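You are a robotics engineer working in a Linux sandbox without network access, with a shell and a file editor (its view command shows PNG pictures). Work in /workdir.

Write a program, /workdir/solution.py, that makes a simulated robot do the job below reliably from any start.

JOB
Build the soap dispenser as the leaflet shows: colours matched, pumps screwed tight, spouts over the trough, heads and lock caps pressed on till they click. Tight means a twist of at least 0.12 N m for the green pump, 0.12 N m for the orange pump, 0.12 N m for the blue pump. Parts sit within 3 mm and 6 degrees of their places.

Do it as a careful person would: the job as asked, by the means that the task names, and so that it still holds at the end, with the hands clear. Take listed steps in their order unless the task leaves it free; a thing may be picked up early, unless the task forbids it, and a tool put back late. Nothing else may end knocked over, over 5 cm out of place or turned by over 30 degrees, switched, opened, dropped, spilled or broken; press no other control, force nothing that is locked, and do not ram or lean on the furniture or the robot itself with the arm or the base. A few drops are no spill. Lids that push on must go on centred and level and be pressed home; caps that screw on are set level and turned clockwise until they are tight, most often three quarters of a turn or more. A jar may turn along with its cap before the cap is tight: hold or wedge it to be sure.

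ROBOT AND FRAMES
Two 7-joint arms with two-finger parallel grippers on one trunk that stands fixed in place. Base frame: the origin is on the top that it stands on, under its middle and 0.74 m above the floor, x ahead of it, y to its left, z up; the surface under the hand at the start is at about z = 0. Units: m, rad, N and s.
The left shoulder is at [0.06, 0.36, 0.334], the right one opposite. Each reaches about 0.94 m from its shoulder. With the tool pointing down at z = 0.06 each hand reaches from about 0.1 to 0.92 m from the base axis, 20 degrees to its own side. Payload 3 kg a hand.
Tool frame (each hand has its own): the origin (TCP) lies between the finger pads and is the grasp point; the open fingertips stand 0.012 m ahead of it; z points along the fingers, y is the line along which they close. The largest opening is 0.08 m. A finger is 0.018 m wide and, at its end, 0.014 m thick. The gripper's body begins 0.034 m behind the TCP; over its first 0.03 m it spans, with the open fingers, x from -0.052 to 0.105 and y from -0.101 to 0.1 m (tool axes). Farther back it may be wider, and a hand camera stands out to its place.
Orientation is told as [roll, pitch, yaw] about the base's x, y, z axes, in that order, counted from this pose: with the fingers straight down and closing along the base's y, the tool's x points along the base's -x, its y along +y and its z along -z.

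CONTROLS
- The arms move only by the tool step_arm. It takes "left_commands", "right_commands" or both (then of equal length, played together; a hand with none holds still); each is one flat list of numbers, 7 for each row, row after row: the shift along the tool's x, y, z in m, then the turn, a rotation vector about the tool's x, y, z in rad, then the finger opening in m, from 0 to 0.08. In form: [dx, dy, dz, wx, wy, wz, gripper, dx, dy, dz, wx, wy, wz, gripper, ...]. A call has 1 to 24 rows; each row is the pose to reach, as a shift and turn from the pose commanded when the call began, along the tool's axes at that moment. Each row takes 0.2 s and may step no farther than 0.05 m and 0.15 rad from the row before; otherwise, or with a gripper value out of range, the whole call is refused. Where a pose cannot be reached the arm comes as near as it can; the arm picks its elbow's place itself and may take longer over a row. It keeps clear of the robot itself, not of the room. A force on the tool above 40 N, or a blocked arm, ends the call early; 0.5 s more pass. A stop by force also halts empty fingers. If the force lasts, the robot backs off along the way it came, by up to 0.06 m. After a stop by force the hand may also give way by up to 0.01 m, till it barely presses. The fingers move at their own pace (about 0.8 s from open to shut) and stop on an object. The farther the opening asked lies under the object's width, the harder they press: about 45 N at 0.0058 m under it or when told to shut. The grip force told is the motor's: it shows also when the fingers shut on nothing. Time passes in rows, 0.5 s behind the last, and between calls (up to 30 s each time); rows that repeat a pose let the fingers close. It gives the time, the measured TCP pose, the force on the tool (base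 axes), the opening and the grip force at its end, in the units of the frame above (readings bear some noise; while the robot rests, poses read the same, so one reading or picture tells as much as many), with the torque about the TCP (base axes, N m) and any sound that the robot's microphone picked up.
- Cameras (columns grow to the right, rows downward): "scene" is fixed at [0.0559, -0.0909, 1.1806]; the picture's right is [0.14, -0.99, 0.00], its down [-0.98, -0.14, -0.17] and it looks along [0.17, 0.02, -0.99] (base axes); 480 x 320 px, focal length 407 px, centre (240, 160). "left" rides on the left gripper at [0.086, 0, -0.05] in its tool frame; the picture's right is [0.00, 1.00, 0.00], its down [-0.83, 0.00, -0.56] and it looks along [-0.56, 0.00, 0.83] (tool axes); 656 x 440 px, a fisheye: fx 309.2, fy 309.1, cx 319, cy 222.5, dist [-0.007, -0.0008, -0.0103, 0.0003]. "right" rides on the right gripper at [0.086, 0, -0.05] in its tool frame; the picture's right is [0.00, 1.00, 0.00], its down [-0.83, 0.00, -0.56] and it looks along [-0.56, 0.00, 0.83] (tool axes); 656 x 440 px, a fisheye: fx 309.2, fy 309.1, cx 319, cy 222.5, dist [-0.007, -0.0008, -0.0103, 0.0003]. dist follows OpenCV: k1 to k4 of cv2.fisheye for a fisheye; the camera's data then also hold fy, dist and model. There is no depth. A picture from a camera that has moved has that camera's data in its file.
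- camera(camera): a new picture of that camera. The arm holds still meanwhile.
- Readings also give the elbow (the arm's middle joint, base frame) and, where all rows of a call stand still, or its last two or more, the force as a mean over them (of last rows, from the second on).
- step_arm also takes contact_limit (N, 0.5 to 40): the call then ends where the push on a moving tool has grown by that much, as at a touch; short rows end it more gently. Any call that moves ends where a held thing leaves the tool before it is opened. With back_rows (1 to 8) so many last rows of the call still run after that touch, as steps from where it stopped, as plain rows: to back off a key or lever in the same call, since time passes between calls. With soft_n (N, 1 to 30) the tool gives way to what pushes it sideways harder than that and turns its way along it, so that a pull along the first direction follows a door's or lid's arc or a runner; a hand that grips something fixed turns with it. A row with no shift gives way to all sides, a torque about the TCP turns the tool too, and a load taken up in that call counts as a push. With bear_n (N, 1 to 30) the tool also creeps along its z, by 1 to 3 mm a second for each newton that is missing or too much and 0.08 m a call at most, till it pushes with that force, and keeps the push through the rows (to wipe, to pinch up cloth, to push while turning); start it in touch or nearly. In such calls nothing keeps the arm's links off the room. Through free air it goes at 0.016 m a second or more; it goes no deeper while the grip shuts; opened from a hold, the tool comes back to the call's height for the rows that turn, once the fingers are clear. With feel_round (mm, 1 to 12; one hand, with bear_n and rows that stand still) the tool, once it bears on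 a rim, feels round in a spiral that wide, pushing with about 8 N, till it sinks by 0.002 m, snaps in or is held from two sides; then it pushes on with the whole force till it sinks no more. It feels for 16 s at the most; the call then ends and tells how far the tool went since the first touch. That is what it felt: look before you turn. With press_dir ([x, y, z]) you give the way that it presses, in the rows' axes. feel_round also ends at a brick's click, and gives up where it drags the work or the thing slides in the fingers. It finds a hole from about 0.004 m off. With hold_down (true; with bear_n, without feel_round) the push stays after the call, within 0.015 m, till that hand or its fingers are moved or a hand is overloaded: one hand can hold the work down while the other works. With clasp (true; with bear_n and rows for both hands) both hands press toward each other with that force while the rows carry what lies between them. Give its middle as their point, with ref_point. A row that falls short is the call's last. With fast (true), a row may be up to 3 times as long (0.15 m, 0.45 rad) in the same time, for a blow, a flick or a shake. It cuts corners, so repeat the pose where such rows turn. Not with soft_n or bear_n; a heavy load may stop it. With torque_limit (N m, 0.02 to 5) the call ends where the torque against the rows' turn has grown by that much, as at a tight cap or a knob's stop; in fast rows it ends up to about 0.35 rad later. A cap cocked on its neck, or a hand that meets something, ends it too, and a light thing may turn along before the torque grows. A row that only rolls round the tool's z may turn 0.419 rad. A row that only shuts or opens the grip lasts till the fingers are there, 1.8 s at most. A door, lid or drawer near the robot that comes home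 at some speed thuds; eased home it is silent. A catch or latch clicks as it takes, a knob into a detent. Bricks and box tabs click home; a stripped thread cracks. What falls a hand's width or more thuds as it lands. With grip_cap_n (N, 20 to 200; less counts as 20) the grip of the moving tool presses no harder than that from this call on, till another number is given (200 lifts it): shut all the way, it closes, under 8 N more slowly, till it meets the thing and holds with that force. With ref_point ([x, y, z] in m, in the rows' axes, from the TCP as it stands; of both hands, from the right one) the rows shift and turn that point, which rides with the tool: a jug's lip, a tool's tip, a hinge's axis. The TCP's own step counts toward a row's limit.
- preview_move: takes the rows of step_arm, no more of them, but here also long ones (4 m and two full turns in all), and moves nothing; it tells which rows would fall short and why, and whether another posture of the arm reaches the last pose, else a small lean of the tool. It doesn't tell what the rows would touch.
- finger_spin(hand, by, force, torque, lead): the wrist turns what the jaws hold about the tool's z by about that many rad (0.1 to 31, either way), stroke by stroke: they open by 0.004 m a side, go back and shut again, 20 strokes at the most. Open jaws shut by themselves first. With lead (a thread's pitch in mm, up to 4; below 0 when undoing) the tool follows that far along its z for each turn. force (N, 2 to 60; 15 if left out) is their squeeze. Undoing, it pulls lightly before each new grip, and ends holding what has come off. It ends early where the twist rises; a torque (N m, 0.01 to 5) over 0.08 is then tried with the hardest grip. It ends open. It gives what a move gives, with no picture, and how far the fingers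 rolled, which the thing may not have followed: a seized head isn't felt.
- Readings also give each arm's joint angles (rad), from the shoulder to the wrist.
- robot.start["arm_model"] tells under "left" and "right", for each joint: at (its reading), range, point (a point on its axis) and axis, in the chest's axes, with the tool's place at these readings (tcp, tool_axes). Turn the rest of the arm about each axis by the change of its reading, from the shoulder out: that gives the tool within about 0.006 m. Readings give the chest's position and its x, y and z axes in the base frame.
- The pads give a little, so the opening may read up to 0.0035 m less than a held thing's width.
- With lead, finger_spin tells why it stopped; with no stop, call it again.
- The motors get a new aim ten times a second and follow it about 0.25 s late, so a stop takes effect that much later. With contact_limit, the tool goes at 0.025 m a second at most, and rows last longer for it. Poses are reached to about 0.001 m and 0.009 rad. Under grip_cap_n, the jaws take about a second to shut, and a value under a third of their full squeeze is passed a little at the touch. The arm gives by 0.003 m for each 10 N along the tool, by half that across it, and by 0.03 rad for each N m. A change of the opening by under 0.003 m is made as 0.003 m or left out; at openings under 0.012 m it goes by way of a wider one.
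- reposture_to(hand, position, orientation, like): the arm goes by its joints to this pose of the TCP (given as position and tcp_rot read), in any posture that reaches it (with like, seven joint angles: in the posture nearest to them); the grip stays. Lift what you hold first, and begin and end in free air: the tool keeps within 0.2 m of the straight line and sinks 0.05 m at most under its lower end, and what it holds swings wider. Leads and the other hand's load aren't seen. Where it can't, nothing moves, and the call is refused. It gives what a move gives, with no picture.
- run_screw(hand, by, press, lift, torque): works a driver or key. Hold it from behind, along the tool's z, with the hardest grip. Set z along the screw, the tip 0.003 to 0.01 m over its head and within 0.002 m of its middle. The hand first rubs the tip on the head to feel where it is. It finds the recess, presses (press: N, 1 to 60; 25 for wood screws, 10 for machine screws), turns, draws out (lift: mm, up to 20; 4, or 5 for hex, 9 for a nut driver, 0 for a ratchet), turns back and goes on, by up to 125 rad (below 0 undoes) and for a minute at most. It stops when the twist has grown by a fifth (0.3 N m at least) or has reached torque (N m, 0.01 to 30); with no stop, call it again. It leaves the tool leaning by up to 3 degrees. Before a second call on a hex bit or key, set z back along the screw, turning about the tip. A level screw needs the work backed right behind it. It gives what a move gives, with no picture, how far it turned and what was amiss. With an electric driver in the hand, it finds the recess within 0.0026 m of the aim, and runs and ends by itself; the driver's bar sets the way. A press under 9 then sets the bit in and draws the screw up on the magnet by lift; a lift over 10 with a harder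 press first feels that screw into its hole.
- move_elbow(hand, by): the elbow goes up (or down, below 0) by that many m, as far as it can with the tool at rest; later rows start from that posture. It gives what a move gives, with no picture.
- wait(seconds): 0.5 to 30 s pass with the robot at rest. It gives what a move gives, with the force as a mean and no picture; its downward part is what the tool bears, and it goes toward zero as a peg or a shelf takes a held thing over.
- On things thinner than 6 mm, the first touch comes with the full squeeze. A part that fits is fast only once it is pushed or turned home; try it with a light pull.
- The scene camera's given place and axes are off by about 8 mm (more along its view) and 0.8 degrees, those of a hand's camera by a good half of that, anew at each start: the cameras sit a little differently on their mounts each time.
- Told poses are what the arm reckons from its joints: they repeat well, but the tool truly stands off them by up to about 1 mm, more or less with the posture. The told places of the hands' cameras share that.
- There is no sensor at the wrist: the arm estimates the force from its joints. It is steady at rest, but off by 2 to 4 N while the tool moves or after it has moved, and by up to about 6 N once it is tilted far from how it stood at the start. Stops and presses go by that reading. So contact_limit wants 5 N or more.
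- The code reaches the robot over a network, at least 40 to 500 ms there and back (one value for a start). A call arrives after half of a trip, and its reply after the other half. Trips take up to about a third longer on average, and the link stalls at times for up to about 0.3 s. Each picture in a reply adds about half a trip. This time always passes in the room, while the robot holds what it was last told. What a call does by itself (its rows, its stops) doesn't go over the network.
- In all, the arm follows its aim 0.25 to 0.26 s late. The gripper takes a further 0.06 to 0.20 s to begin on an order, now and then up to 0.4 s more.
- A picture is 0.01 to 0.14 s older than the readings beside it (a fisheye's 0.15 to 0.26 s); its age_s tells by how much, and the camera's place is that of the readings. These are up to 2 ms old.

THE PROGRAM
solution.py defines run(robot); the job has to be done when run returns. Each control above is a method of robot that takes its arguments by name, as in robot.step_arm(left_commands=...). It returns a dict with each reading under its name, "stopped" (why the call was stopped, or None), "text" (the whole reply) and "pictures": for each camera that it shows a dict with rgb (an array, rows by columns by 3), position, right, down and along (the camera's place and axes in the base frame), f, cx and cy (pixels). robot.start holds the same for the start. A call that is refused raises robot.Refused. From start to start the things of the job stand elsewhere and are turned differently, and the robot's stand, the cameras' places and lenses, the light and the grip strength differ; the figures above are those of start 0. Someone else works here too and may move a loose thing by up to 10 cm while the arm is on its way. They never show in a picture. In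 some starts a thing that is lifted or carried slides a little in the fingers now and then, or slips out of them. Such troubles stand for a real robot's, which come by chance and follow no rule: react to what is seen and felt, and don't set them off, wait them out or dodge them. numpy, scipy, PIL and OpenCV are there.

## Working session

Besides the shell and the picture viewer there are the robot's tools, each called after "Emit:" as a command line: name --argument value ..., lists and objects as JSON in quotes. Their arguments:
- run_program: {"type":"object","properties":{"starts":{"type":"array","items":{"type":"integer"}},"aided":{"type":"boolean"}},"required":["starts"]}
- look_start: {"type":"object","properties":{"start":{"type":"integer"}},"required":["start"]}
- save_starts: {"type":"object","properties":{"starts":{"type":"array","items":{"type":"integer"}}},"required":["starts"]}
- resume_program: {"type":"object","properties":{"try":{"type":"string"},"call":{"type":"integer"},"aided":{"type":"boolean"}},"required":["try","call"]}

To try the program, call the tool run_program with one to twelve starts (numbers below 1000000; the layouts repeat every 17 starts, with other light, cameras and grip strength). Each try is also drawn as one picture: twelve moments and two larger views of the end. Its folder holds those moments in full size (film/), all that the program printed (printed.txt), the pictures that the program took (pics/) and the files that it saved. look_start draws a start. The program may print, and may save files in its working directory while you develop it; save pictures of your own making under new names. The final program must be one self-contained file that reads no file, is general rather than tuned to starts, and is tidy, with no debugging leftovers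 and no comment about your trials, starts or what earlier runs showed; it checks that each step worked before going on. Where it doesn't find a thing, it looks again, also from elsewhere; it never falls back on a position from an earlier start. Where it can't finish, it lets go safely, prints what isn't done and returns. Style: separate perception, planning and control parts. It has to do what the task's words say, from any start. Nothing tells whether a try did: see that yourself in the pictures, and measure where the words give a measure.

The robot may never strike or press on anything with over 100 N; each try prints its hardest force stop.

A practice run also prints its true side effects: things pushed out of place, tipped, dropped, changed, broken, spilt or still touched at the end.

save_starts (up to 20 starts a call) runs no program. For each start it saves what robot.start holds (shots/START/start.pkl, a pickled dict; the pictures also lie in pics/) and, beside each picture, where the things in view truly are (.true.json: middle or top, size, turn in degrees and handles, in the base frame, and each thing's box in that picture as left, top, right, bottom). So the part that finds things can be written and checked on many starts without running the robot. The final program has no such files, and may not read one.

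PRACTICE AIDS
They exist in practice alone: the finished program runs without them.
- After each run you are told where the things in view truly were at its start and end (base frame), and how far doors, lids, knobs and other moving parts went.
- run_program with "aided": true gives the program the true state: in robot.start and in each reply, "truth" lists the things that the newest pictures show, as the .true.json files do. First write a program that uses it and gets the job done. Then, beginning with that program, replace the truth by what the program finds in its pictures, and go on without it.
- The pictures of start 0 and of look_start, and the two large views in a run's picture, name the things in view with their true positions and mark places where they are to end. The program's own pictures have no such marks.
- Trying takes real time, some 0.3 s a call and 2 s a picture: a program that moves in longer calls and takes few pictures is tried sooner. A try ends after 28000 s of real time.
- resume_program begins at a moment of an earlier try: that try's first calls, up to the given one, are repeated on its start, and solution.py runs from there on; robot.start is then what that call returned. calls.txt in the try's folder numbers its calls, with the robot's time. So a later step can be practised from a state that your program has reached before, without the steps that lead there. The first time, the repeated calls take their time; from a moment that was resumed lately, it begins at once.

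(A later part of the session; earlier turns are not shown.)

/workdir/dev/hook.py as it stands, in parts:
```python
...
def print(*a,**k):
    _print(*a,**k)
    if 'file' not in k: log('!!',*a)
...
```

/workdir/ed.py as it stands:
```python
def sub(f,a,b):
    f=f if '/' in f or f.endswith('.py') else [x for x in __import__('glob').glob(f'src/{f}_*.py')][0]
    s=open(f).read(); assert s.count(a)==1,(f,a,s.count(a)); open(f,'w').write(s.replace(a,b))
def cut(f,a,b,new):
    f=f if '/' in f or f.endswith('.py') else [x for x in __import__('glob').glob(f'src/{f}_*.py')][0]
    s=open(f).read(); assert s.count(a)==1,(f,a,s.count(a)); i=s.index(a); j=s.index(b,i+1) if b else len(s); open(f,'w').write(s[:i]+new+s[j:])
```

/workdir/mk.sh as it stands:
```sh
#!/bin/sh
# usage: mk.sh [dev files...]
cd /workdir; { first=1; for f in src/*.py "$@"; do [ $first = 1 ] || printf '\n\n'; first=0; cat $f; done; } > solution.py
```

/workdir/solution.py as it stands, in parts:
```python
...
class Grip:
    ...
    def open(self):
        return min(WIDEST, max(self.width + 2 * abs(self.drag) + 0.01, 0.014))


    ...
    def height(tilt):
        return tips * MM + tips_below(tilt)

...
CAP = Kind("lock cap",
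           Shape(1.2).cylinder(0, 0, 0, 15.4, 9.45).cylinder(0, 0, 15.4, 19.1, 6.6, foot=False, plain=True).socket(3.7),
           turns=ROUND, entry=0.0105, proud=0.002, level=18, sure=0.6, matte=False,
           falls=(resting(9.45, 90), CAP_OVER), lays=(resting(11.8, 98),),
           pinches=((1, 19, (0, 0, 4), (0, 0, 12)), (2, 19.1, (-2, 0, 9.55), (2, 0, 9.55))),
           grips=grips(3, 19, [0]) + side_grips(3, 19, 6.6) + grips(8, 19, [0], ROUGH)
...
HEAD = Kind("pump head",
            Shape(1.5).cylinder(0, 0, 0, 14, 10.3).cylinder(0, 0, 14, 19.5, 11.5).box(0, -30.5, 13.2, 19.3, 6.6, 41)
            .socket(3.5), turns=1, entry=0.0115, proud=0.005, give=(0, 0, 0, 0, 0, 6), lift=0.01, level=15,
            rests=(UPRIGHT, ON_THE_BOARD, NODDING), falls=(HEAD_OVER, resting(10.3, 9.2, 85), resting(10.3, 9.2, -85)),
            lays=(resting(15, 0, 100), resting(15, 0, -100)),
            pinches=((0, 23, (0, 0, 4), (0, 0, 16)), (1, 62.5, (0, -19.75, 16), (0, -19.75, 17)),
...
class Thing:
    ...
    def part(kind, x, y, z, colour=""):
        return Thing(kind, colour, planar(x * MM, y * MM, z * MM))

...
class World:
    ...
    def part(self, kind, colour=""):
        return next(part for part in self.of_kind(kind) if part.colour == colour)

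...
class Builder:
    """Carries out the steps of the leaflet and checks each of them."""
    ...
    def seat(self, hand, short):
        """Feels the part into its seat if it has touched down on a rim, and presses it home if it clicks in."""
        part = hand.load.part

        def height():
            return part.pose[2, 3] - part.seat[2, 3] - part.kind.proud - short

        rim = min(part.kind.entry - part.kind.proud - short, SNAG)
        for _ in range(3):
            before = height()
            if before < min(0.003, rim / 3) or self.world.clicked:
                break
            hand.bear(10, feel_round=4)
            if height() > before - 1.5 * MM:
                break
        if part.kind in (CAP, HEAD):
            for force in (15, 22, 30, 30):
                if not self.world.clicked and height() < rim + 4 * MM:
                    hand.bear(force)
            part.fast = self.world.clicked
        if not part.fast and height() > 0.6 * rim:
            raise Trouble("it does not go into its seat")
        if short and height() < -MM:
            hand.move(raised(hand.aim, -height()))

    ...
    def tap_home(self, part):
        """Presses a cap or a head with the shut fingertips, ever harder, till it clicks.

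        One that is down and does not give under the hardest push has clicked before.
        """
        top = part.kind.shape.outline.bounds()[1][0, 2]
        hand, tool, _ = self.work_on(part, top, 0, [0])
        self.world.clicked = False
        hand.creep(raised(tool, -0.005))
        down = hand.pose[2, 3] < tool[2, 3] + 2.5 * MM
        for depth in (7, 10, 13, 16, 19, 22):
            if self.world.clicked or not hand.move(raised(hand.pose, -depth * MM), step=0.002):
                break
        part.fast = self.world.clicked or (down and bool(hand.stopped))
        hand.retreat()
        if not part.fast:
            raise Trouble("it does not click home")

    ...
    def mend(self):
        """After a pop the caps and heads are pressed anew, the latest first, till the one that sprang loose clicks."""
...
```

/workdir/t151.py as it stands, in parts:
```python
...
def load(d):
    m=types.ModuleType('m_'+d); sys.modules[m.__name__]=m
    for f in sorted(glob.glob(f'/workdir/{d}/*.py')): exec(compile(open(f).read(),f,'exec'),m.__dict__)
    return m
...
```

View /workdir/pics/a.png

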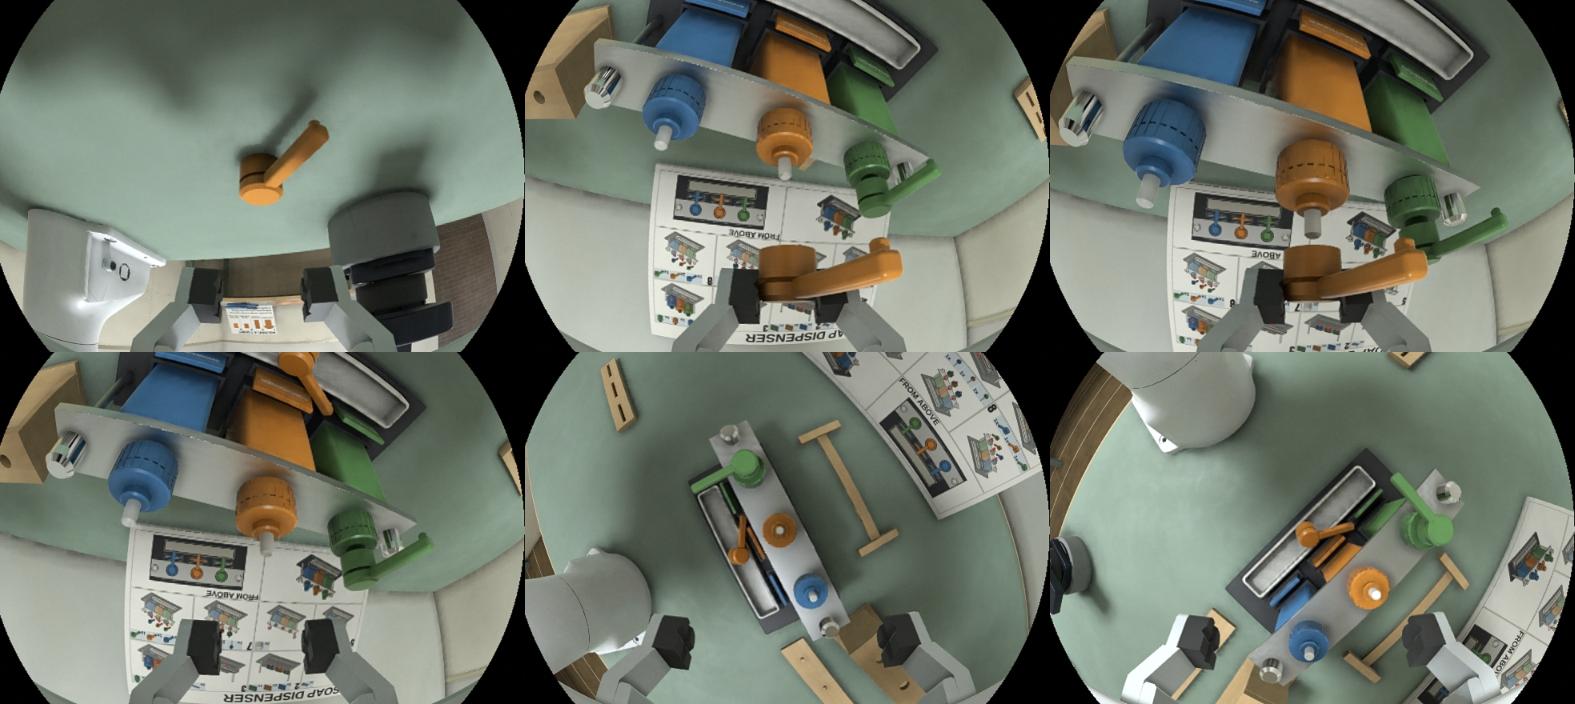

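```bash
cd /workdir; cat > e5.py <<'EOF'
from ed import *
sub('j','''        if part.kind in (CAP, HEAD):
            for force in (15, 22, 30, 30):''','''        entered = height() <= 0.6 * rim     # told before the hard press, under which the part may slide in the fingers
        if part.kind in (CAP, HEAD):
            for force in (15, 22, 30, 30):''')
sub('j','''        if not part.fast and height() > 0.6 * rim:
''','''        if not (part.fast or entered):
''')
sub('j','for depth in (7, 10, 13, 16, 19, 22):','for depth in range(7, 32, 3):')
EOF
python e5.py; ./mk.sh; python unused.py; awk 'length>120' solution.py; grep -n "def seat" -A28 solution.py; grep -n "def tap_home" -A20 solution.py; diff solution.py runs/055_start98/solution.py | grep "^[<>]" | cut -c1-110 | head -24; python -c "
import solution as S, pickle
class R: pass
r=R(); r.start=pickle.load(open('shots/0/start.pkl','rb')); b=S.Builder(r); b.mend(); print('ok')"; head -19 solution.py
```

```text
unused run 3050
undefined set()
{100: 313, 110: 169, 120: 0, 125: 0, 130: 0, 135: 0} 3059
664:    def seated(self):
665-        return self.on is not None and self.on.kind is STAND
666-
667-    @property
668-    def tint(self):
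669-        return self.colour or self.kind.tint
670-
671-    @property
672-    def loose(self):
673-        return self.pose is not None and not self.seated and not self.in_hand
674-
675-    @property
676-    def done(self):
677-        return self.seated and self.fast
678-
679-    @property
680-    def rests(self):
681-        return self.kind.rests + self.kind.falls * self.handled
682-
683-    @property
684-    def clarity(self):
685-        """How much of the usual support its fits can be expected to get."""
686-        return 1 - 0.15 * min(self.misses, 3)
687-
688-    @property
689-    def hull(self):
690-        return self.kind.shape.hull.at(self.pose)
691-
692-
--
749:    def seated(self):
750-        return [part for part in self.parts if part.seated]
751-
752-    def of_kind(self, kind):
753-        return [thing for thing in self.fixtures + self.parts if thing.kind is kind]
754-
755-    def part(self, kind, colour=""):
756-        return next(part for part in self.of_kind(kind) if part.colour == colour)
757-
758-    def goal(self, part, like=None):
759-        """The part's pose in its seat; of those that look the same, the one nearest to the given pose."""
760-        goals = alike(part, self.stand.pose @ part.seat)
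761-        return goals[0] if like is None else min(goals, key=lambda goal: angle_between(goal, like))
762-
763-    def move(self, thing, place):
764-        """Moves a thing, and with it whatever rests on it."""
765-        if thing.pose is not None and far_apart(thing.pose, place):
766-            thing.misses = 0
767-        for rider in self.parts:
768-            if rider.on is thing and thing.pose is not None:
769-                rider.pose = place @ inverse(thing.pose) @ rider.pose
770-        thing.pose = place
771-
772-
773-# ======================================================================================
774-# Perception: pictures and the fit of shapes to their edges
775-# ======================================================================================
776-
777-# Logarithms of red and of blue over green, counted from those of the table top.
--
2837:    def seat(self, hand, short):
2838-        """Feels the part into its seat if it has touched down on a rim, and presses it home if it clicks in."""
2839-        part = hand.load.part
2840-
2841-        def height():
2842-            return part.pose[2, 3] - part.seat[2, 3] - part.kind.proud - short
2843-
2844-        rim = min(part.kind.entry - part.kind.proud - short, SNAG)
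2845-        for _ in range(3):
2846-            before = height()
2847-            if before < min(0.003, rim / 3) or self.world.clicked:
2848-                break
2849-            hand.bear(10, feel_round=4)
2850-            if height() > before - 1.5 * MM:
2851-                break
2852-        entered = height() <= 0.6 * rim     # told before the hard press, under which the part may slide in the fingers
2853-        if part.kind in (CAP, HEAD):
2854-            for force in (15, 22, 30, 30):
2855-                if not self.world.clicked and height() < rim + 4 * MM:
2856-                    hand.bear(force)
2857-            part.fast = self.world.clicked
2858-        if not (part.fast or entered):
2859-            raise Trouble("it does not go into its seat")
2860-        if short and height() < -MM:
2861-            hand.move(raised(hand.aim, -height()))
2862-
2863-    def check(self, hand, part):
2864-        """Leaves a part that was just let go, and makes sure that it has stayed where it was put."""
2865-        hand.move(*hand.way_out[1:3])
2913:    def tap_home(self, part):
2914-        """Presses a cap or a head with the shut fingertips, ever harder, till it clicks.
2915-
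2916-        One that is down and does not give under the hardest push has clicked before.
2917-        """
2918-        top = part.kind.shape.outline.bounds()[1][0, 2]
2919-        hand, tool, _ = self.work_on(part, top, 0, [0])
2920-        self.world.clicked = False
2921-        hand.creep(raised(tool, -0.005))
2922-        down = hand.pose[2, 3] < tool[2, 3] + 2.5 * MM
2923-        for depth in range(7, 32, 3):
2924-            if self.world.clicked or not hand.move(raised(hand.pose, -depth * MM), step=0.002):
2925-                break
2926-        part.fast = self.world.clicked or (down and bool(hand.stopped))
2927-        hand.retreat()
2928-        if not part.fast:
2929-            raise Trouble("it does not click home")
2930-
2931-    def screw(self, pump):
2932-        """Turns the pump clockwise, stroke by stroke, till the twist is high and stays so."""
2933-        opening = 0.042
<         entered = height() <= 0.6 * rim     # told before the hard press, under which the part may slide in 
<         if not (part.fast or entered):
>         if not part.fast and height() > 0.6 * rim:
<         for depth in range(7, 32, 3):
>         for depth in (7, 10, 13, 16, 19, 22):
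<                     print(f"{part}: it may have sprung loose")
> 
> 
> 
> TAP=[None]
> _rd=Hand._read
> def _rd2(s,r):
>     if 'pop' in (r.get('heard') or ''): print('HEARD',r['heard'],r.get('clock'))
>     try: _rd(s,r)
>     finally:
>         if TAP[0] is not None and (s.stopped or abs(s.force[2])>7 or r.get('heard')): TAP[0].append(f"{s.pos
> Hand._read=_rd2
> _wo=Builder.work_on
> def _wo2(s,part,*a):
>     r=_wo(s,part,*a)
>     if part.kind is not PUMP: TAP[0]=[f'z{r[1][2,3]*1000:.1f}'+' TILT'*int(r[1][2,2]>-0.99)]
>     return r
> Builder.work_on=_wo2
> _th=Builder.tap_home
ok
"""Builds the three-bottle soap dispenser of the leaflet with two arms and their hand cameras.

Parts of the program: geometry, shapes of the kit, perception, planning, control, and the job itself.
All lengths are in metres, all poses are 4 x 4 matrices in the base frame unless said otherwise.
"""
import copy
import functools
import itertools
import math
from dataclasses import dataclass, field, replace

import cv2
import numpy as np
from scipy import ndimage
from scipy.sparse import csgraph
from scipy.spatial.transform import Rotation

HANDS = ("left", "right")
OTHER = {"left": "right", "right": "left"}
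```

Emit:
run_program --starts '[142,143,144,146,147,148,149,150,151,152,153,155]' --aided false

```text
start 142: the program ran to its end; ended at 2157 s after 1225 calls; force stops 2, the hardest at 44 N; side effects: none; picture: runs/056_start142/film.png
truly, at the start (base frame, m): dispenser stand middle [0.324, 0.302, 0.054], turned -96.0 degrees; green square bottle middle [0.262, 0.508, 0.051], turned -171.0 degrees; green name plate middle [0.233, 0.627, 0.022], turned -93.0 degrees; orange square bottle middle [0.377, 0.571, 0.051], turned 98.0 degrees; orange name plate middle [0.236, 0.697, 0.022], turned -93.0 degrees; blue square bottle middle [0.445, 0.621, 0.051], turned -174.0 degrees; blue name plate middle [0.239, 0.766, 0.022], turned -93.0 degrees; lock bar middle [0.477, 0.299, 0.015], turned -93.0 degrees; drip trough middle [0.315, 0.659, 0.009], turned -88.0 degrees; green pump middle [0.385, -0.038, 0.076], turned -83.0 degrees; green pump head middle [0.563, 0.035, 0.01], turned -71.0 degrees; orange pump middle [0.369, 0.101, 0.076], turned -83.0 degrees; orange pump head middle [0.13, 0.064, 0.01], turned 45.0 degrees; blue pump middle [0.377, 0.032, 0.076], turned -83.0 degrees; blue pump head middle [0.256, -0.104, 0.01], turned -76.0 degrees; lock cap middle [0.436, 0.491, 0.01], turned -122.0 degrees
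truly, at the end (base frame, m): dispenser stand middle [0.324, 0.302, 0.054], turned -96.0 degrees; green square bottle middle [0.358, 0.365, 0.061], turned -96.0 degrees; green name plate middle [0.322, 0.369, 0.026], turned 84.0 degrees; orange square bottle middle [0.35, 0.3, 0.061], turned -6.0 degrees; orange name plate middle [0.314, 0.303, 0.026], turned -96.0 degrees; blue square bottle middle [0.343, 0.233, 0.061], turned 84.0 degrees; blue name plate middle [0.308, 0.238, 0.026], turned -96.0 degrees; lock bar middle [0.35, 0.299, 0.095], turned -97.0 degrees; drip trough middle [0.287, 0.307, 0.019], turned -96.0 degrees; green pump middle [0.358, 0.365, 0.086], turned -131.0 degrees; green pump head middle [0.338, 0.367, 0.136], turned -95.0 degrees; orange pump middle [0.35, 0.3, 0.086], turned -60.0 degrees; orange pump head middle [0.33, 0.302, 0.136], turned -96.0 degrees; blue pump middle [0.343, 0.233, 0.086], turned -45.0 degrees; blue pump head middle [0.323, 0.235, 0.137], turned -96.0 degrees; lock cap middle [0.363, 0.412, 0.109], turned -114.0 degrees
green name plate: it does not sit well
lock bar: the lock bar has slipped out of the fingers
green pump head: it may have sprung loose
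green pump head: the green pump head is not seen where it should be
lock cap: it may have sprung loose
lock cap: it may have sprung loose
the dispenser is built

start 143: the program ran to its end; ended at 2912 s after 1405 calls; force stops 0; side effects: none; picture: runs/056_start143/film.png
truly, at the start (base frame, m): dispenser stand middle [0.287, -0.059, 0.054], turned -83.0 degrees; green square bottle middle [0.421, 0.222, 0.051], turned -165.0 degrees; green name plate middle [0.285, 0.132, 0.022], turned -100.0 degrees; orange square bottle middle [0.424, 0.108, 0.051], turned -32.0 degrees; orange name plate middle [0.296, 0.201, 0.022], turned -100.0 degrees; blue square bottle middle [0.022, 0.102, 0.051], turned -167.0 degrees; blue name plate middle [0.308, 0.27, 0.022], turned -100.0 degrees; lock bar middle [0.415, -0.134, 0.015], turned -90.0 degrees; drip trough middle [0.117, 0.024, 0.009], turned 75.0 degrees; green pump middle [0.437, -0.493, 0.076], turned -91.0 degrees; green pump head middle [0.177, -0.121, 0.01], turned 173.0 degrees; orange pump middle [0.44, -0.353, 0.076], turned -91.0 degrees; blue pump middle [0.438, -0.423, 0.076], turned -91.0 degrees; blue pump head middle [0.269, -0.591, 0.01], turned -145.0 degrees; lock cap middle [0.362, -0.283, 0.01], turned 172.0 degrees; lock cap middle [0.334, -0.22, 0.01], turned 146.0 degrees
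truly, at the end (base frame, m): dispenser stand middle [0.255, -0.059, 0.054], turned -84.0 degrees; green square bottle middle [0.276, 0.009, 0.061], turned -175.0 degrees; green name plate middle [0.24, 0.006, 0.026], turned 96.0 degrees; orange square bottle middle [0.282, -0.057, 0.061], turned -84.0 degrees; orange name plate middle [0.246, -0.061, 0.026], turned 96.0 degrees; blue square bottle middle [0.287, -0.122, 0.061], turned -175.0 degrees; blue name plate middle [0.253, -0.125, 0.026], turned -84.0 degrees; lock bar middle [0.281, -0.057, 0.095], turned -85.0 degrees; drip trough middle [0.219, -0.062, 0.019], turned -84.0 degrees; green pump middle [0.276, 0.009, 0.086], turned 140.0 degrees; green pump head middle [0.256, 0.007, 0.136], turned -85.0 degrees; orange pump middle [0.282, -0.057, 0.086], turned -25.0 degrees; orange pump head middle [0.262, -0.058, 0.136], turned -87.0 degrees; blue pump middle [0.287, -0.122, 0.086], turned -24.0 degrees; blue pump head middle [0.267, -0.124, 0.136], turned -84.0 degrees; lock cap middle [0.293, -0.169, 0.108], turned 131.0 degrees
lock bar: the lock bar has slipped out of the fingers
green pump head: the green pump head has slipped out of the fingers
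green pump head: the green pump head is not seen where it should be
the dispenser is built

start 144: the program ran to its end; ended at 1657 s after 967 calls; force stops 0; side effects: none; picture: runs/056_start144/film.png
truly, at the start (base frame, m): dispenser stand middle [0.284, -0.265, 0.054], turned -96.0 degrees; green square bottle middle [0.468, -0.093, 0.051], turned 82.0 degrees; green name plate middle [0.265, 0.014, 0.022], turned -101.0 degrees; orange square bottle middle [0.569, 0.103, 0.051], turned 46.0 degrees; orange name plate middle [0.278, 0.082, 0.022], turned -101.0 degrees; blue square bottle middle [0.369, 0.181, 0.051], turned -100.0 degrees; lock bar middle [0.455, -0.261, 0.015], turned -91.0 degrees; drip trough middle [0.48, 0.012, 0.009], turned 174.0 degrees; green pump middle [0.401, -0.637, 0.076], turned -85.0 degrees; green pump head middle [0.113, -0.55, 0.01], turned 47.0 degrees; orange pump middle [0.389, -0.498, 0.076], turned -85.0 degrees; orange pump head middle [0.165, -0.72, 0.01], turned -65.0 degrees; blue pump middle [0.395, -0.567, 0.076], turned -85.0 degrees; blue pump head middle [0.107, -0.22, 0.01], turned -156.0 degrees; lock cap middle [0.391, -0.359, 0.01], turned -69.0 degrees; pump rest middle [0.395, -0.567, 0.045], turned -85.0 degrees
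truly, at the end (base frame, m): dispenser stand middle [0.283, -0.265, 0.054], turned -96.0 degrees; green square bottle middle [0.317, -0.202, 0.061], turned 173.0 degrees; green name plate middle [0.281, -0.198, 0.026], turned -96.0 degrees; orange square bottle middle [0.31, -0.267, 0.061], turned -7.0 degrees; orange name plate middle [0.274, -0.264, 0.026], turned 84.0 degrees; blue square bottle middle [0.303, -0.334, 0.061], turned -7.0 degrees; blue name plate middle [0.266, -0.33, 0.026], turned 84.0 degrees; lock bar middle [0.31, -0.268, 0.095], turned -96.0 degrees; drip trough middle [0.246, -0.26, 0.019], turned 84.0 degrees; green pump middle [0.317, -0.202, 0.086], turned -32.0 degrees; green pump head middle [0.297, -0.2, 0.136], turned -96.0 degrees; orange pump middle [0.31, -0.267, 0.086], turned -108.0 degrees; orange pump head middle [0.29, -0.265, 0.136], turned -96.0 degrees; blue pump middle [0.303, -0.334, 0.086], turned -63.0 degrees; blue pump head middle [0.283, -0.332, 0.136], turned -96.0 degrees; lock cap middle [0.297, -0.38, 0.108], turned -108.0 degrees
orange bottle: the orange bottle is not seen where it should be
the dispenser is built

start 146: the program ran to its end; ended at 1634 s after 963 calls; force stops 0; side effects: none; picture: runs/056_start146/film.png
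truly, at the start (base frame, m): dispenser stand middle [0.318, -0.13, 0.054], turned -93.0 degrees; green square bottle middle [0.399, 0.172, 0.051], turned -15.0 degrees; green name plate middle [0.191, 0.104, 0.022], turned -57.0 degrees; orange square bottle middle [0.42, 0.087, 0.051], turned 73.0 degrees; orange name plate middle [0.152, 0.163, 0.022], turned -57.0 degrees; blue square bottle middle [0.158, -0.057, 0.051], turned -91.0 degrees; blue name plate middle [0.114, 0.221, 0.022], turned -57.0 degrees; lock bar middle [0.461, -0.153, 0.015], turned -98.0 degrees; drip trough middle [0.299, 0.139, 0.009], turned -64.0 degrees; green pump middle [0.35, -0.568, 0.076], turned -96.0 degrees; green pump head middle [0.191, -0.393, 0.01], turned -51.0 degrees; orange pump middle [0.364, -0.429, 0.076], turned -96.0 degrees; orange pump head middle [0.175, -0.249, 0.01], turned -87.0 degrees; blue pump middle [0.357, -0.499, 0.076], turned -96.0 degrees; blue pump head middle [0.354, -0.332, 0.01], turned -31.0 degrees; lock cap middle [0.242, -0.32, 0.01], turned -107.0 degrees
truly, at the end (base frame, m): dispenser stand middle [0.318, -0.13, 0.054], turned -93.0 degrees; green square bottle middle [0.349, -0.066, 0.061], turned -3.0 degrees; green name plate middle [0.313, -0.063, 0.026], turned -93.0 degrees; orange square bottle middle [0.344, -0.132, 0.061], turned -3.0 degrees; orange name plate middle [0.308, -0.129, 0.026], turned 87.0 degrees; blue square bottle middle [0.341, -0.198, 0.061], turned -3.0 degrees; blue name plate middle [0.305, -0.195, 0.026], turned 87.0 degrees; lock bar middle [0.345, -0.131, 0.095], turned -93.0 degrees; drip trough middle [0.281, -0.127, 0.019], turned 87.0 degrees; green pump middle [0.349, -0.066, 0.086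], turned -7.0 degrees; green pump head middle [0.328, -0.064, 0.136], turned -94.0 degrees; orange pump middle [0.344, -0.132, 0.086], turned -113.0 degrees; orange pump head middle [0.324, -0.13, 0.136], turned -94.0 degrees; blue pump middle [0.341, -0.198, 0.086], turned -114.0 degrees; blue pump head middle [0.32, -0.196, 0.136], turned -94.0 degrees; lock cap middle [0.351, -0.018, 0.108], turned -141.0 degrees
orange pump head: it is hard to make out
the dispenser is built

start 147: the program ran to its end; ended at 2017 s after 1089 calls; force stops 0; side effects: none; picture: runs/056_start147/film.png
truly, at the start (base frame, m): dispenser stand middle [0.335, -0.043, 0.054], turned -90.0 degrees; green square bottle middle [0.438, 0.453, 0.051], turned -146.0 degrees; green name plate middle [0.205, 0.188, 0.022], turned -100.0 degrees; orange square bottle middle [0.341, 0.188, 0.051], turned -162.0 degrees; orange name plate middle [0.217, 0.257, 0.022], turned -100.0 degrees; blue square bottle middle [0.424, 0.139, 0.051], turned -164.0 degrees; blue name plate middle [0.229, 0.326, 0.022], turned -100.0 degrees; lock bar middle [0.459, -0.055, 0.015], turned -87.0 degrees; drip trough middle [0.127, 0.101, 0.009], turned 90.0 degrees; green pump middle [0.379, -0.442, 0.076], turned -113.0 degrees; green pump head middle [0.124, -0.164, 0.01], turned -82.0 degrees; orange pump middle [0.432, -0.313, 0.076], turned -113.0 degrees; orange pump head middle [0.233, -0.364, 0.008], turned -137.0 degrees; blue pump middle [0.406, -0.378, 0.076], turned -113.0 degrees; blue pump head middle [0.195, -0.26, 0.01], turned 10.0 degrees; lock cap middle [0.195, -0.037, 0.01], turned -126.0 degrees
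truly, at the end (base frame, m): dispenser stand middle [0.335, -0.043, 0.054], turned -90.0 degrees; green square bottle middle [0.362, 0.022, 0.061], turned 90.0 degrees; green name plate middle [0.325, 0.024, 0.026], turned -90.0 degrees; orange square bottle middle [0.362, -0.043, 0.061], turned 179.0 degrees; orange name plate middle [0.326, -0.043, 0.026], turned -90.0 degrees; blue square bottle middle [0.361, -0.11, 0.061], turned 90.0 degrees; blue name plate middle [0.325, -0.109, 0.026], turned 90.0 degrees; lock bar middle [0.361, -0.044, 0.095], turned -90.0 degrees; drip trough middle [0.299, -0.043, 0.019], turned -90.0 degrees; green pump middle [0.362, 0.022, 0.086], turned -33.0 degrees; green pump head middle [0.342, 0.022, 0.136], turned -90.0 degrees; orange pump middle [0.362, -0.043, 0.086], turned -39.0 degrees; orange pump head middle [0.342, -0.043, 0.136], turned -90.0 degrees; blue pump middle [0.361, -0.11, 0.086], turned -113.0 degrees; blue pump head middle [0.341, -0.11, 0.136], turned -91.0 degrees; lock cap middle [0.361, -0.156, 0.108], turned -81.0 degrees
blue name plate: the blue name plate has slipped out of the fingers
blue pump head: the fingers missed it
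the dispenser is built

start 148: the program ran to its end; ended at 2915 s after 1422 calls; force stops 1, the hardest at 40 N; side effects: none; picture: runs/056_start148/film.png
truly, at the start (base frame, m): dispenser stand middle [0.28, -0.239, 0.054], turned -85.0 degrees; green square bottle middle [0.254, -0.053, 0.051], turned 15.0 degrees; green name plate middle [0.083, -0.098, 0.022], turned -99.0 degrees; orange square bottle middle [0.395, 0.16, 0.051], turned -103.0 degrees; blue square bottle middle [0.302, 0.187, 0.051], turned -36.0 degrees; blue name plate middle [0.104, 0.04, 0.022], turned -99.0 degrees; lock bar middle [0.424, -0.221, 0.015], turned -95.0 degrees; drip trough middle [0.486, 0.036, 0.009], turned -101.0 degrees; green pump middle [0.369, -0.576, 0.076], turned -94.0 degrees; green pump head middle [0.128, -0.19, 0.01], turned 173.0 degrees; orange pump middle [0.378, -0.436, 0.076], turned -94.0 degrees; orange pump head middle [0.476, -0.511, 0.01], turned 141.0 degrees; blue pump middle [0.374, -0.506, 0.076], turned -94.0 degrees; blue pump head middle [0.361, -0.707, 0.01], turned -172.0 degrees; lock cap middle [0.461, -0.381, 0.01], turned -127.0 degrees; lock cap middle [0.166, -0.422, 0.01], turned -107.0 degrees
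truly, at the end (base frame, m): dispenser stand middle [0.279, -0.239, 0.054], turned -85.0 degrees; green square bottle middle [0.301, -0.172, 0.061], turned -175.0 degrees; green name plate middle [0.264, -0.175, 0.026], turned 95.0 degrees; orange square bottle middle [0.305, -0.237, 0.061], turned 4.0 degrees; orange name plate middle [0.27, -0.24, 0.026], turned -85.0 degrees; blue square bottle middle [0.311, -0.303, 0.061], turned 94.0 degrees; blue name plate middle [0.275, -0.306, 0.026], turned -85.0 degrees; lock bar middle [0.305, -0.237, 0.095], turned -85.0 degrees; drip trough middle [0.242, -0.243, 0.019], turned -85.0 degrees; green pump middle [0.301, -0.172, 0.086], turned -24.0 degrees; green pump head middle [0.28, -0.174, 0.136], turned -85.0 degrees; orange pump middle [0.305, -0.237, 0.086], turned -103.0 degrees; orange pump head middle [0.285, -0.239, 0.136], turned -85.0 degrees; blue pump middle [0.311, -0.303, 0.086], turned -61.0 degrees; blue pump head middle [0.291, -0.304, 0.136], turned -85.0 degrees; lock cap middle [0.315, -0.35, 0.108], turned -108.0 degrees
orange bottle: the orange bottle has slipped out of the fingers
lock bar: the lock bar is not seen where it should be
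lock bar: the lock bar has slipped out of the fingers
blue pump head: the blue pump head has slipped out of the fingers
blue pump head: the blue pump head has slipped out of the fingers
the dispenser is built

start 149: the program ran to its end; ended at 2132 s after 1180 calls; force stops 0; side effects: none; picture: runs/056_start149/film.png
truly, at the start (base frame, m): dispenser stand middle [0.294, 0.168, 0.054], turned -88.0 degrees; green square bottle middle [0.447, 0.514, 0.051], turned 83.0 degrees; green name plate middle [0.218, 0.394, 0.022], turned -92.0 degrees; orange square bottle middle [0.382, 0.438, 0.051], turned 113.0 degrees; orange name plate middle [0.221, 0.464, 0.022], turned -92.0 degrees; blue name plate middle [0.223, 0.534, 0.022], turned -92.0 degrees; lock bar middle [0.456, 0.213, 0.015], turned -96.0 degrees; drip trough middle [0.334, 0.648, 0.009], turned 88.0 degrees; green pump middle [0.359, -0.242, 0.076], turned -87.0 degrees; green pump head middle [0.481, -0.156, 0.01], turned 10.0 degrees; orange pump middle [0.351, -0.102, 0.076], turned -87.0 degrees; orange pump head middle [0.323, -0.323, 0.01], turned 78.0 degrees; blue pump middle [0.355, -0.172, 0.076], turned -87.0 degrees; blue pump head middle [0.167, -0.014, 0.01], turned 135.0 degrees; lock cap middle [0.185, 0.208, 0.01], turned -41.0 degrees; lock cap middle [0.068, 0.061, 0.01], turned 171.0 degrees
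truly, at the end (base frame, m): dispenser stand middle [0.294, 0.168, 0.054], turned -88.0 degrees; green square bottle middle [0.319, 0.234, 0.061], turned 2.0 degrees; green name plate middle [0.283, 0.233, 0.026], turned 92.0 degrees; orange square bottle middle [0.321, 0.169, 0.061], turned 0.0 degrees; orange name plate middle [0.284, 0.167, 0.026], turned -88.0 degrees; blue square bottle middle [0.323, 0.103, 0.061], turned -178.0 degrees; blue name plate middle [0.288, 0.102, 0.026], turned -88.0 degrees; lock bar middle [0.321, 0.169, 0.095], turned -88.0 degrees; drip trough middle [0.258, 0.167, 0.019], turned -88.0 degrees; green pump middle [0.319, 0.234, 0.086], turned -69.0 degrees; green pump head middle [0.299, 0.234, 0.136], turned -88.0 degrees; orange pump middle [0.321, 0.169, 0.086], turned -26.0 degrees; orange pump head middle [0.301, 0.168, 0.136], turned -88.0 degrees; blue pump middle [0.323, 0.103, 0.086], turned -55.0 degrees; blue pump head middle [0.302, 0.102, 0.137], turned -88.0 degrees; lock cap middle [0.317, 0.282, 0.108], turned -23.0 degrees
green name plate: the green name plate is not seen where it should be
green name plate: it does not sit well
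green name plate: something is in the way
the dispenser is built

start 150: the program ran to its end; ended at 1363 s after 783 calls; force stops 0; side effects: none; picture: runs/056_start150/film.png
truly, at the start (base frame, m): dispenser stand middle [0.309, 0.141, 0.054], turned -93.0 degrees; green square bottle middle [0.441, 0.487, 0.051], turned -52.0 degrees; green name plate middle [0.209, 0.395, 0.022], turned -96.0 degrees; orange square bottle middle [0.145, 0.208, 0.051], turned 110.0 degrees; orange name plate middle [0.216, 0.465, 0.022], turned -96.0 degrees; blue square bottle middle [0.514, 0.568, 0.051], turned -119.0 degrees; blue name plate middle [0.223, 0.534, 0.022], turned -96.0 degrees; lock bar middle [0.435, 0.157, 0.015], turned -94.0 degrees; drip trough middle [0.391, 0.35, 0.009], turned -5.0 degrees; green pump middle [0.395, -0.213, 0.076], turned -90.0 degrees; green pump head middle [0.489, -0.184, 0.01], turned -179.0 degrees; orange pump middle [0.394, -0.073, 0.076], turned -90.0 degrees; orange pump head middle [0.2, -0.068, 0.01], turned -78.0 degrees; blue pump middle [0.394, -0.143, 0.076], turned -90.0 degrees; blue pump head middle [0.178, 0.103, 0.01], turned 138.0 degrees; lock cap middle [0.323, -0.12, 0.01], turned 110.0 degrees
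truly, at the end (base frame, m): dispenser stand middle [0.309, 0.141, 0.054], turned -93.0 degrees; green square bottle middle [0.441, 0.487, 0.051], turned -52.0 degrees; green name plate middle [0.302, 0.208, 0.026], turned 87.0 degrees; orange square bottle middle [0.036, 0.164, 0.023], turned 116.0 degrees; orange name plate middle [0.154, 0.298, 0.002], turned -145.0 degrees; blue square bottle middle [0.514, 0.568, 0.051], turned -119.0 degrees; blue name plate middle [0.222, 0.534, 0.022], turned -96.0 degrees; lock bar middle [0.582, -0.372, 0.003], turned -135.0 degrees; drip trough middle [0.391, 0.35, 0.009], turned -5.0 degrees; green pump middle [0.395, -0.213, 0.076], turned -90.0 degrees; green pump head middle [0.489, -0.184, 0.01], turned -179.0 degrees; orange pump middle [0.394, -0.073, 0.076], turned -90.0 degrees; orange pump head middle [0.2, -0.068, 0.01], turned -78.0 degrees; blue pump middle [0.394, -0.143, 0.076], turned -90.0 degrees; blue pump head middle [0.178, 0.103, 0.01], turned 138.0 degrees; lock cap middle [0.323, -0.12, 0.01], turned 110.0 degrees
orange name plate: it does not go into its seat
orange name plate: the orange name plate has slipped out of the fingers
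orange name plate: the orange bottle has slipped out of the fingers
orange name plate: the left arm finds no free path
orange name plate: no hand can get at it
orange name plate: no hand can get at it
orange name plate: no hand can get at it
orange name plate: no hand can get at it
orange name plate: no hand can get at it
orange name plate: no hand can get at it
orange name plate: no hand can get at it
orange name plate: no hand can get at it
not done: orange name plate, blue name plate, trough, green bottle, orange bottle, blue bottle, lock bar, lock cap, lock cap, green pump, orange pump, blue pump, green pump head, orange pump head, blue pump head

start 151: the program ran to its end; ended at 1913 s after 1112 calls; force stops 0; side effects: none; picture: runs/056_start151/film.png
truly, at the start (base frame, m): dispenser stand middle [0.305, -0.179, 0.054], turned -101.0 degrees; green square bottle middle [0.12, 0.196, 0.051], turned 162.0 degrees; green name plate middle [0.233, 0.09, 0.022], turned -91.0 degrees; orange square bottle middle [0.463, 0.204, 0.051], turned -127.0 degrees; orange name plate middle [0.235, 0.16, 0.022], turned -91.0 degrees; blue square bottle middle [0.413, 0.286, 0.051], turned -70.0 degrees; blue name plate middle [0.236, 0.23, 0.022], turned -91.0 degrees; lock bar middle [0.467, -0.083, 0.015], turned -89.0 degrees; drip trough middle [0.312, 0.134, 0.009], turned 99.0 degrees; green pump middle [0.356, -0.555, 0.076], turned -94.0 degrees; green pump head middle [0.12, -0.497, 0.01], turned 19.0 degrees; orange pump middle [0.365, -0.415, 0.076], turned -94.0 degrees; orange pump head middle [0.493, -0.312, 0.01], turned -134.0 degrees; blue pump middle [0.36, -0.485, 0.076], turned -94.0 degrees; blue pump head middle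 [0.099, -0.117, 0.01], turned -46.0 degrees; lock cap middle [0.225, -0.006, 0.01], turned -63.0 degrees
truly, at the end (base frame, m): dispenser stand middle [0.306, -0.179, 0.054], turned -101.0 degrees; green square bottle middle [0.345, -0.119, 0.061], turned -102.0 degrees; green name plate middle [0.309, -0.111, 0.026], turned -101.0 degrees; orange square bottle middle [0.331, -0.183, 0.061], turned 168.0 degrees; orange name plate middle [0.297, -0.177, 0.026], turned 79.0 degrees; blue square bottle middle [0.319, -0.249, 0.061], turned -11.0 degrees; blue name plate middle [0.283, -0.241, 0.026], turned -101.0 degrees; lock bar middle [0.331, -0.184, 0.095], turned -102.0 degrees; drip trough middle [0.269, -0.171, 0.019], turned -101.0 degrees; green pump middle [0.345, -0.119, 0.086], turned -16.0 degrees; green pump head middle [0.325, -0.115, 0.136], turned -102.0 degrees; orange pump middle [0.331, -0.183, 0.086], turned -136.0 degrees; orange pump head middle [0.312, -0.18, 0.136], turned -101.0 degrees; blue pump middle [0.319, -0.249, 0.086], turned -15.0 degrees; blue pump head middle [0.299, -0.245, 0.136], turned -101.0 degrees; lock cap middle [0.309, -0.295, 0.108], turned 0.0 degrees
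blue name plate: it does not sit well
orange pump: the orange pump is not seen where it should be
orange pump: the orange pump is not seen where it should be
the dispenser is built

start 152: the program ran to its end; ended at 1678 s after 999 calls; force stops 0; side effects: none; picture: runs/056_start152/film.png
truly, at the start (base frame, m): dispenser stand middle [0.33, 0.25, 0.054], turned -95.0 degrees; green square bottle middle [0.295, 0.683, 0.051], turned 65.0 degrees; orange square bottle middle [0.403, 0.635, 0.051], turned 99.0 degrees; orange name plate middle [0.134, 0.556, 0.022], turned -122.0 degrees; blue square bottle middle [0.576, 0.564, 0.051], turned -42.0 degrees; blue name plate middle [0.171, 0.615, 0.022], turned -122.0 degrees; lock bar middle [0.457, 0.247, 0.015], turned -93.0 degrees; drip trough middle [0.41, 0.494, 0.009], turned -59.0 degrees; green pump middle [0.349, -0.083, 0.076], turned -94.0 degrees; green pump head middle [0.49, -0.009, 0.01], turned -157.0 degrees; orange pump middle [0.359, 0.056, 0.076], turned -94.0 degrees; orange pump head middle [0.157, 0.122, 0.01], turned -25.0 degrees; blue pump middle [0.354, -0.013, 0.076], turned -94.0 degrees; blue pump head middle [0.173, 0.262, 0.01], turned -160.0 degrees; lock cap middle [0.113, 0.218, 0.01], turned 2.0 degrees; lock cap middle [0.214, 0.332, 0.01], turned 7.0 degrees
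truly, at the end (base frame, m): dispenser stand middle [0.33, 0.25, 0.054], turned -95.0 degrees; green square bottle middle [0.362, 0.314, 0.061], turned -95.0 degrees; green name plate middle [0.326, 0.316, 0.026], turned 85.0 degrees; orange square bottle middle [0.357, 0.248, 0.061], turned -5.0 degrees; orange name plate middle [0.32, 0.251, 0.026], turned 85.0 degrees; blue square bottle middle [0.352, 0.182, 0.061], turned 85.0 degrees; blue name plate middle [0.315, 0.184, 0.026], turned 86.0 degrees; lock bar middle [0.357, 0.248, 0.095], turned -95.0 degrees; drip trough middle [0.293, 0.253, 0.019], turned 85.0 degrees; green pump middle [0.362, 0.314, 0.086], turned -114.0 degrees; green pump head middle [0.341, 0.316, 0.136], turned -95.0 degrees; orange pump middle [0.357, 0.248, 0.086], turned -99.0 degrees; orange pump head middle [0.337, 0.25, 0.136], turned -95.0 degrees; blue pump middle [0.352, 0.182, 0.086], turned -128.0 degrees; blue pump head middle [0.332, 0.184, 0.136], turned -95.0 degrees; lock cap middle [0.347, 0.135, 0.108], turned -77.0 degrees
green name plate: it does not sit well
trough: the trough is not seen where it should be
the dispenser is built

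start 153: the program ran to its end; ended at 1809 s after 969 calls; force stops 0; side effects: none; picture: runs/056_start153/film.png
truly, at the start (base frame, m): dispenser stand middle [0.287, -0.115, 0.054], turned -98.0 degrees; green square bottle middle [0.342, 0.374, 0.051], turned -97.0 degrees; orange name plate middle [0.251, 0.191, 0.022], turned -103.0 degrees; blue square bottle middle [0.544, 0.278, 0.051], turned 27.0 degrees; blue name plate middle [0.267, 0.259, 0.022], turned -103.0 degrees; lock bar middle [0.42, -0.141, 0.015], turned -87.0 degrees; drip trough middle [0.419, 0.169, 0.009], turned -95.0 degrees; green pump middle [0.377, -0.501, 0.076], turned -84.0 degrees; green pump head middle [0.209, -0.626, 0.01], turned -15.0 degrees; orange pump middle [0.362, -0.362, 0.076], turned -84.0 degrees; orange pump head middle [0.466, -0.326, 0.01], turned 48.0 degrees; blue pump middle [0.369, -0.431, 0.076], turned -84.0 degrees; blue pump head middle [0.193, -0.505, 0.009], turned -110.0 degrees; lock cap middle [0.261, 0.046, 0.01], turned 110.0 degrees; pump rest middle [0.369, -0.431, 0.045], turned -84.0 degrees; dispenser leaflet middle [0.625, -0.181, 0.133], turned -91.0 degrees
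truly, at the end (base frame, m): dispenser stand middle [0.286, -0.114, 0.054], turned -98.0 degrees; green square bottle middle [0.321, -0.051, 0.061], turned 82.0 degrees; green name plate middle [0.285, -0.048, 0.026], turned 83.0 degrees; orange square bottle middle [0.312, -0.118, 0.061], turned 82.0 degrees; orange name plate middle [0.277, -0.113, 0.026], turned -98.0 degrees; blue square bottle middle [0.304, -0.183, 0.061], turned -8.0 degrees; blue name plate middle [0.268, -0.179, 0.026], turned 82.0 degrees; lock bar middle [0.313, -0.117, 0.095], turned 82.0 degrees; drip trough middle [0.25, -0.109, 0.019], turned -98.0 degrees; green pump middle [0.321, -0.051, 0.086], turned 43.0 degrees; green pump head middle [0.301, -0.049, 0.136], turned -98.0 degrees; orange pump middle [0.312, -0.118, 0.086], turned -78.0 degrees; orange pump head middle [0.292, -0.115, 0.137], turned -98.0 degrees; blue pump middle [0.304, -0.183, 0.086], turned -18.0 degrees; blue pump head middle [0.284, -0.18, 0.137], turned -98.0 degrees; lock cap middle [0.297, -0.229, 0.108], turned -17.0 degrees
lock cap: it may have sprung loose
the dispenser is built

start 155: the program ran to its end; ended at 2055 s after 1078 calls; force stops 0; side effects: none; picture: runs/056_start155/film.png
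truly, at the start (base frame, m): dispenser stand middle [0.318, -0.077, 0.054], turned -96.0 degrees; green name plate middle [0.239, 0.191, 0.022], turned -85.0 degrees; orange square bottle middle [0.391, 0.297, 0.051], turned -91.0 degrees; orange name plate middle [0.233, 0.261, 0.022], turned -85.0 degrees; blue square bottle middle [0.44, 0.411, 0.051], turned 47.0 degrees; blue name plate middle [0.227, 0.33, 0.022], turned -85.0 degrees; lock bar middle [0.453, -0.013, 0.015], turned -98.0 degrees; drip trough middle [0.318, 0.19, 0.009], turned -95.0 degrees; green pump middle [0.351, -0.428, 0.076], turned -94.0 degrees; green pump head middle [0.238, -0.399, 0.01], turned 174.0 degrees; orange pump middle [0.36, -0.288, 0.076], turned -94.0 degrees; orange pump head middle [0.216, -0.201, 0.01], turned -178.0 degrees; blue pump middle [0.356, -0.358, 0.076], turned -94.0 degrees; blue pump head middle [0.475, -0.247, 0.01], turned 147.0 degrees; lock cap middle [0.176, -0.058, 0.01], turned -42.0 degrees; dispenser leaflet middle [0.63, -0.055, 0.133], turned -88.0 degrees
truly, at the end (base frame, m): dispenser stand middle [0.318, -0.077, 0.054], turned -96.0 degrees; green square bottle middle [0.352, -0.013, 0.061], turned -96.0 degrees; green name plate middle [0.315, -0.011, 0.026], turned -96.0 degrees; orange square bottle middle [0.345, -0.08, 0.061], turned -96.0 degrees; orange name plate middle [0.309, -0.075, 0.026], turned -96.0 degrees; blue square bottle middle [0.339, -0.146, 0.061], turned -96.0 degrees; blue name plate middle [0.302, -0.141, 0.026], turned 85.0 degrees; lock bar middle [0.345, -0.08, 0.095], turned -95.0 degrees; drip trough middle [0.282, -0.073, 0.019], turned -96.0 degrees; green pump middle [0.352, -0.013, 0.086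], turned -24.0 degrees; green pump head middle [0.331, -0.011, 0.136], turned -95.0 degrees; orange pump middle [0.345, -0.08, 0.086], turned -99.0 degrees; orange pump head middle [0.325, -0.078, 0.136], turned -95.0 degrees; blue pump middle [0.339, -0.146, 0.086], turned -129.0 degrees; blue pump head middle [0.318, -0.144, 0.136], turned -96.0 degrees; lock cap middle [0.333, -0.192, 0.108], turned -90.0 degrees
lock cap: it may have sprung loose
green pump head: it does not get to its seat
the dispenser is built
```

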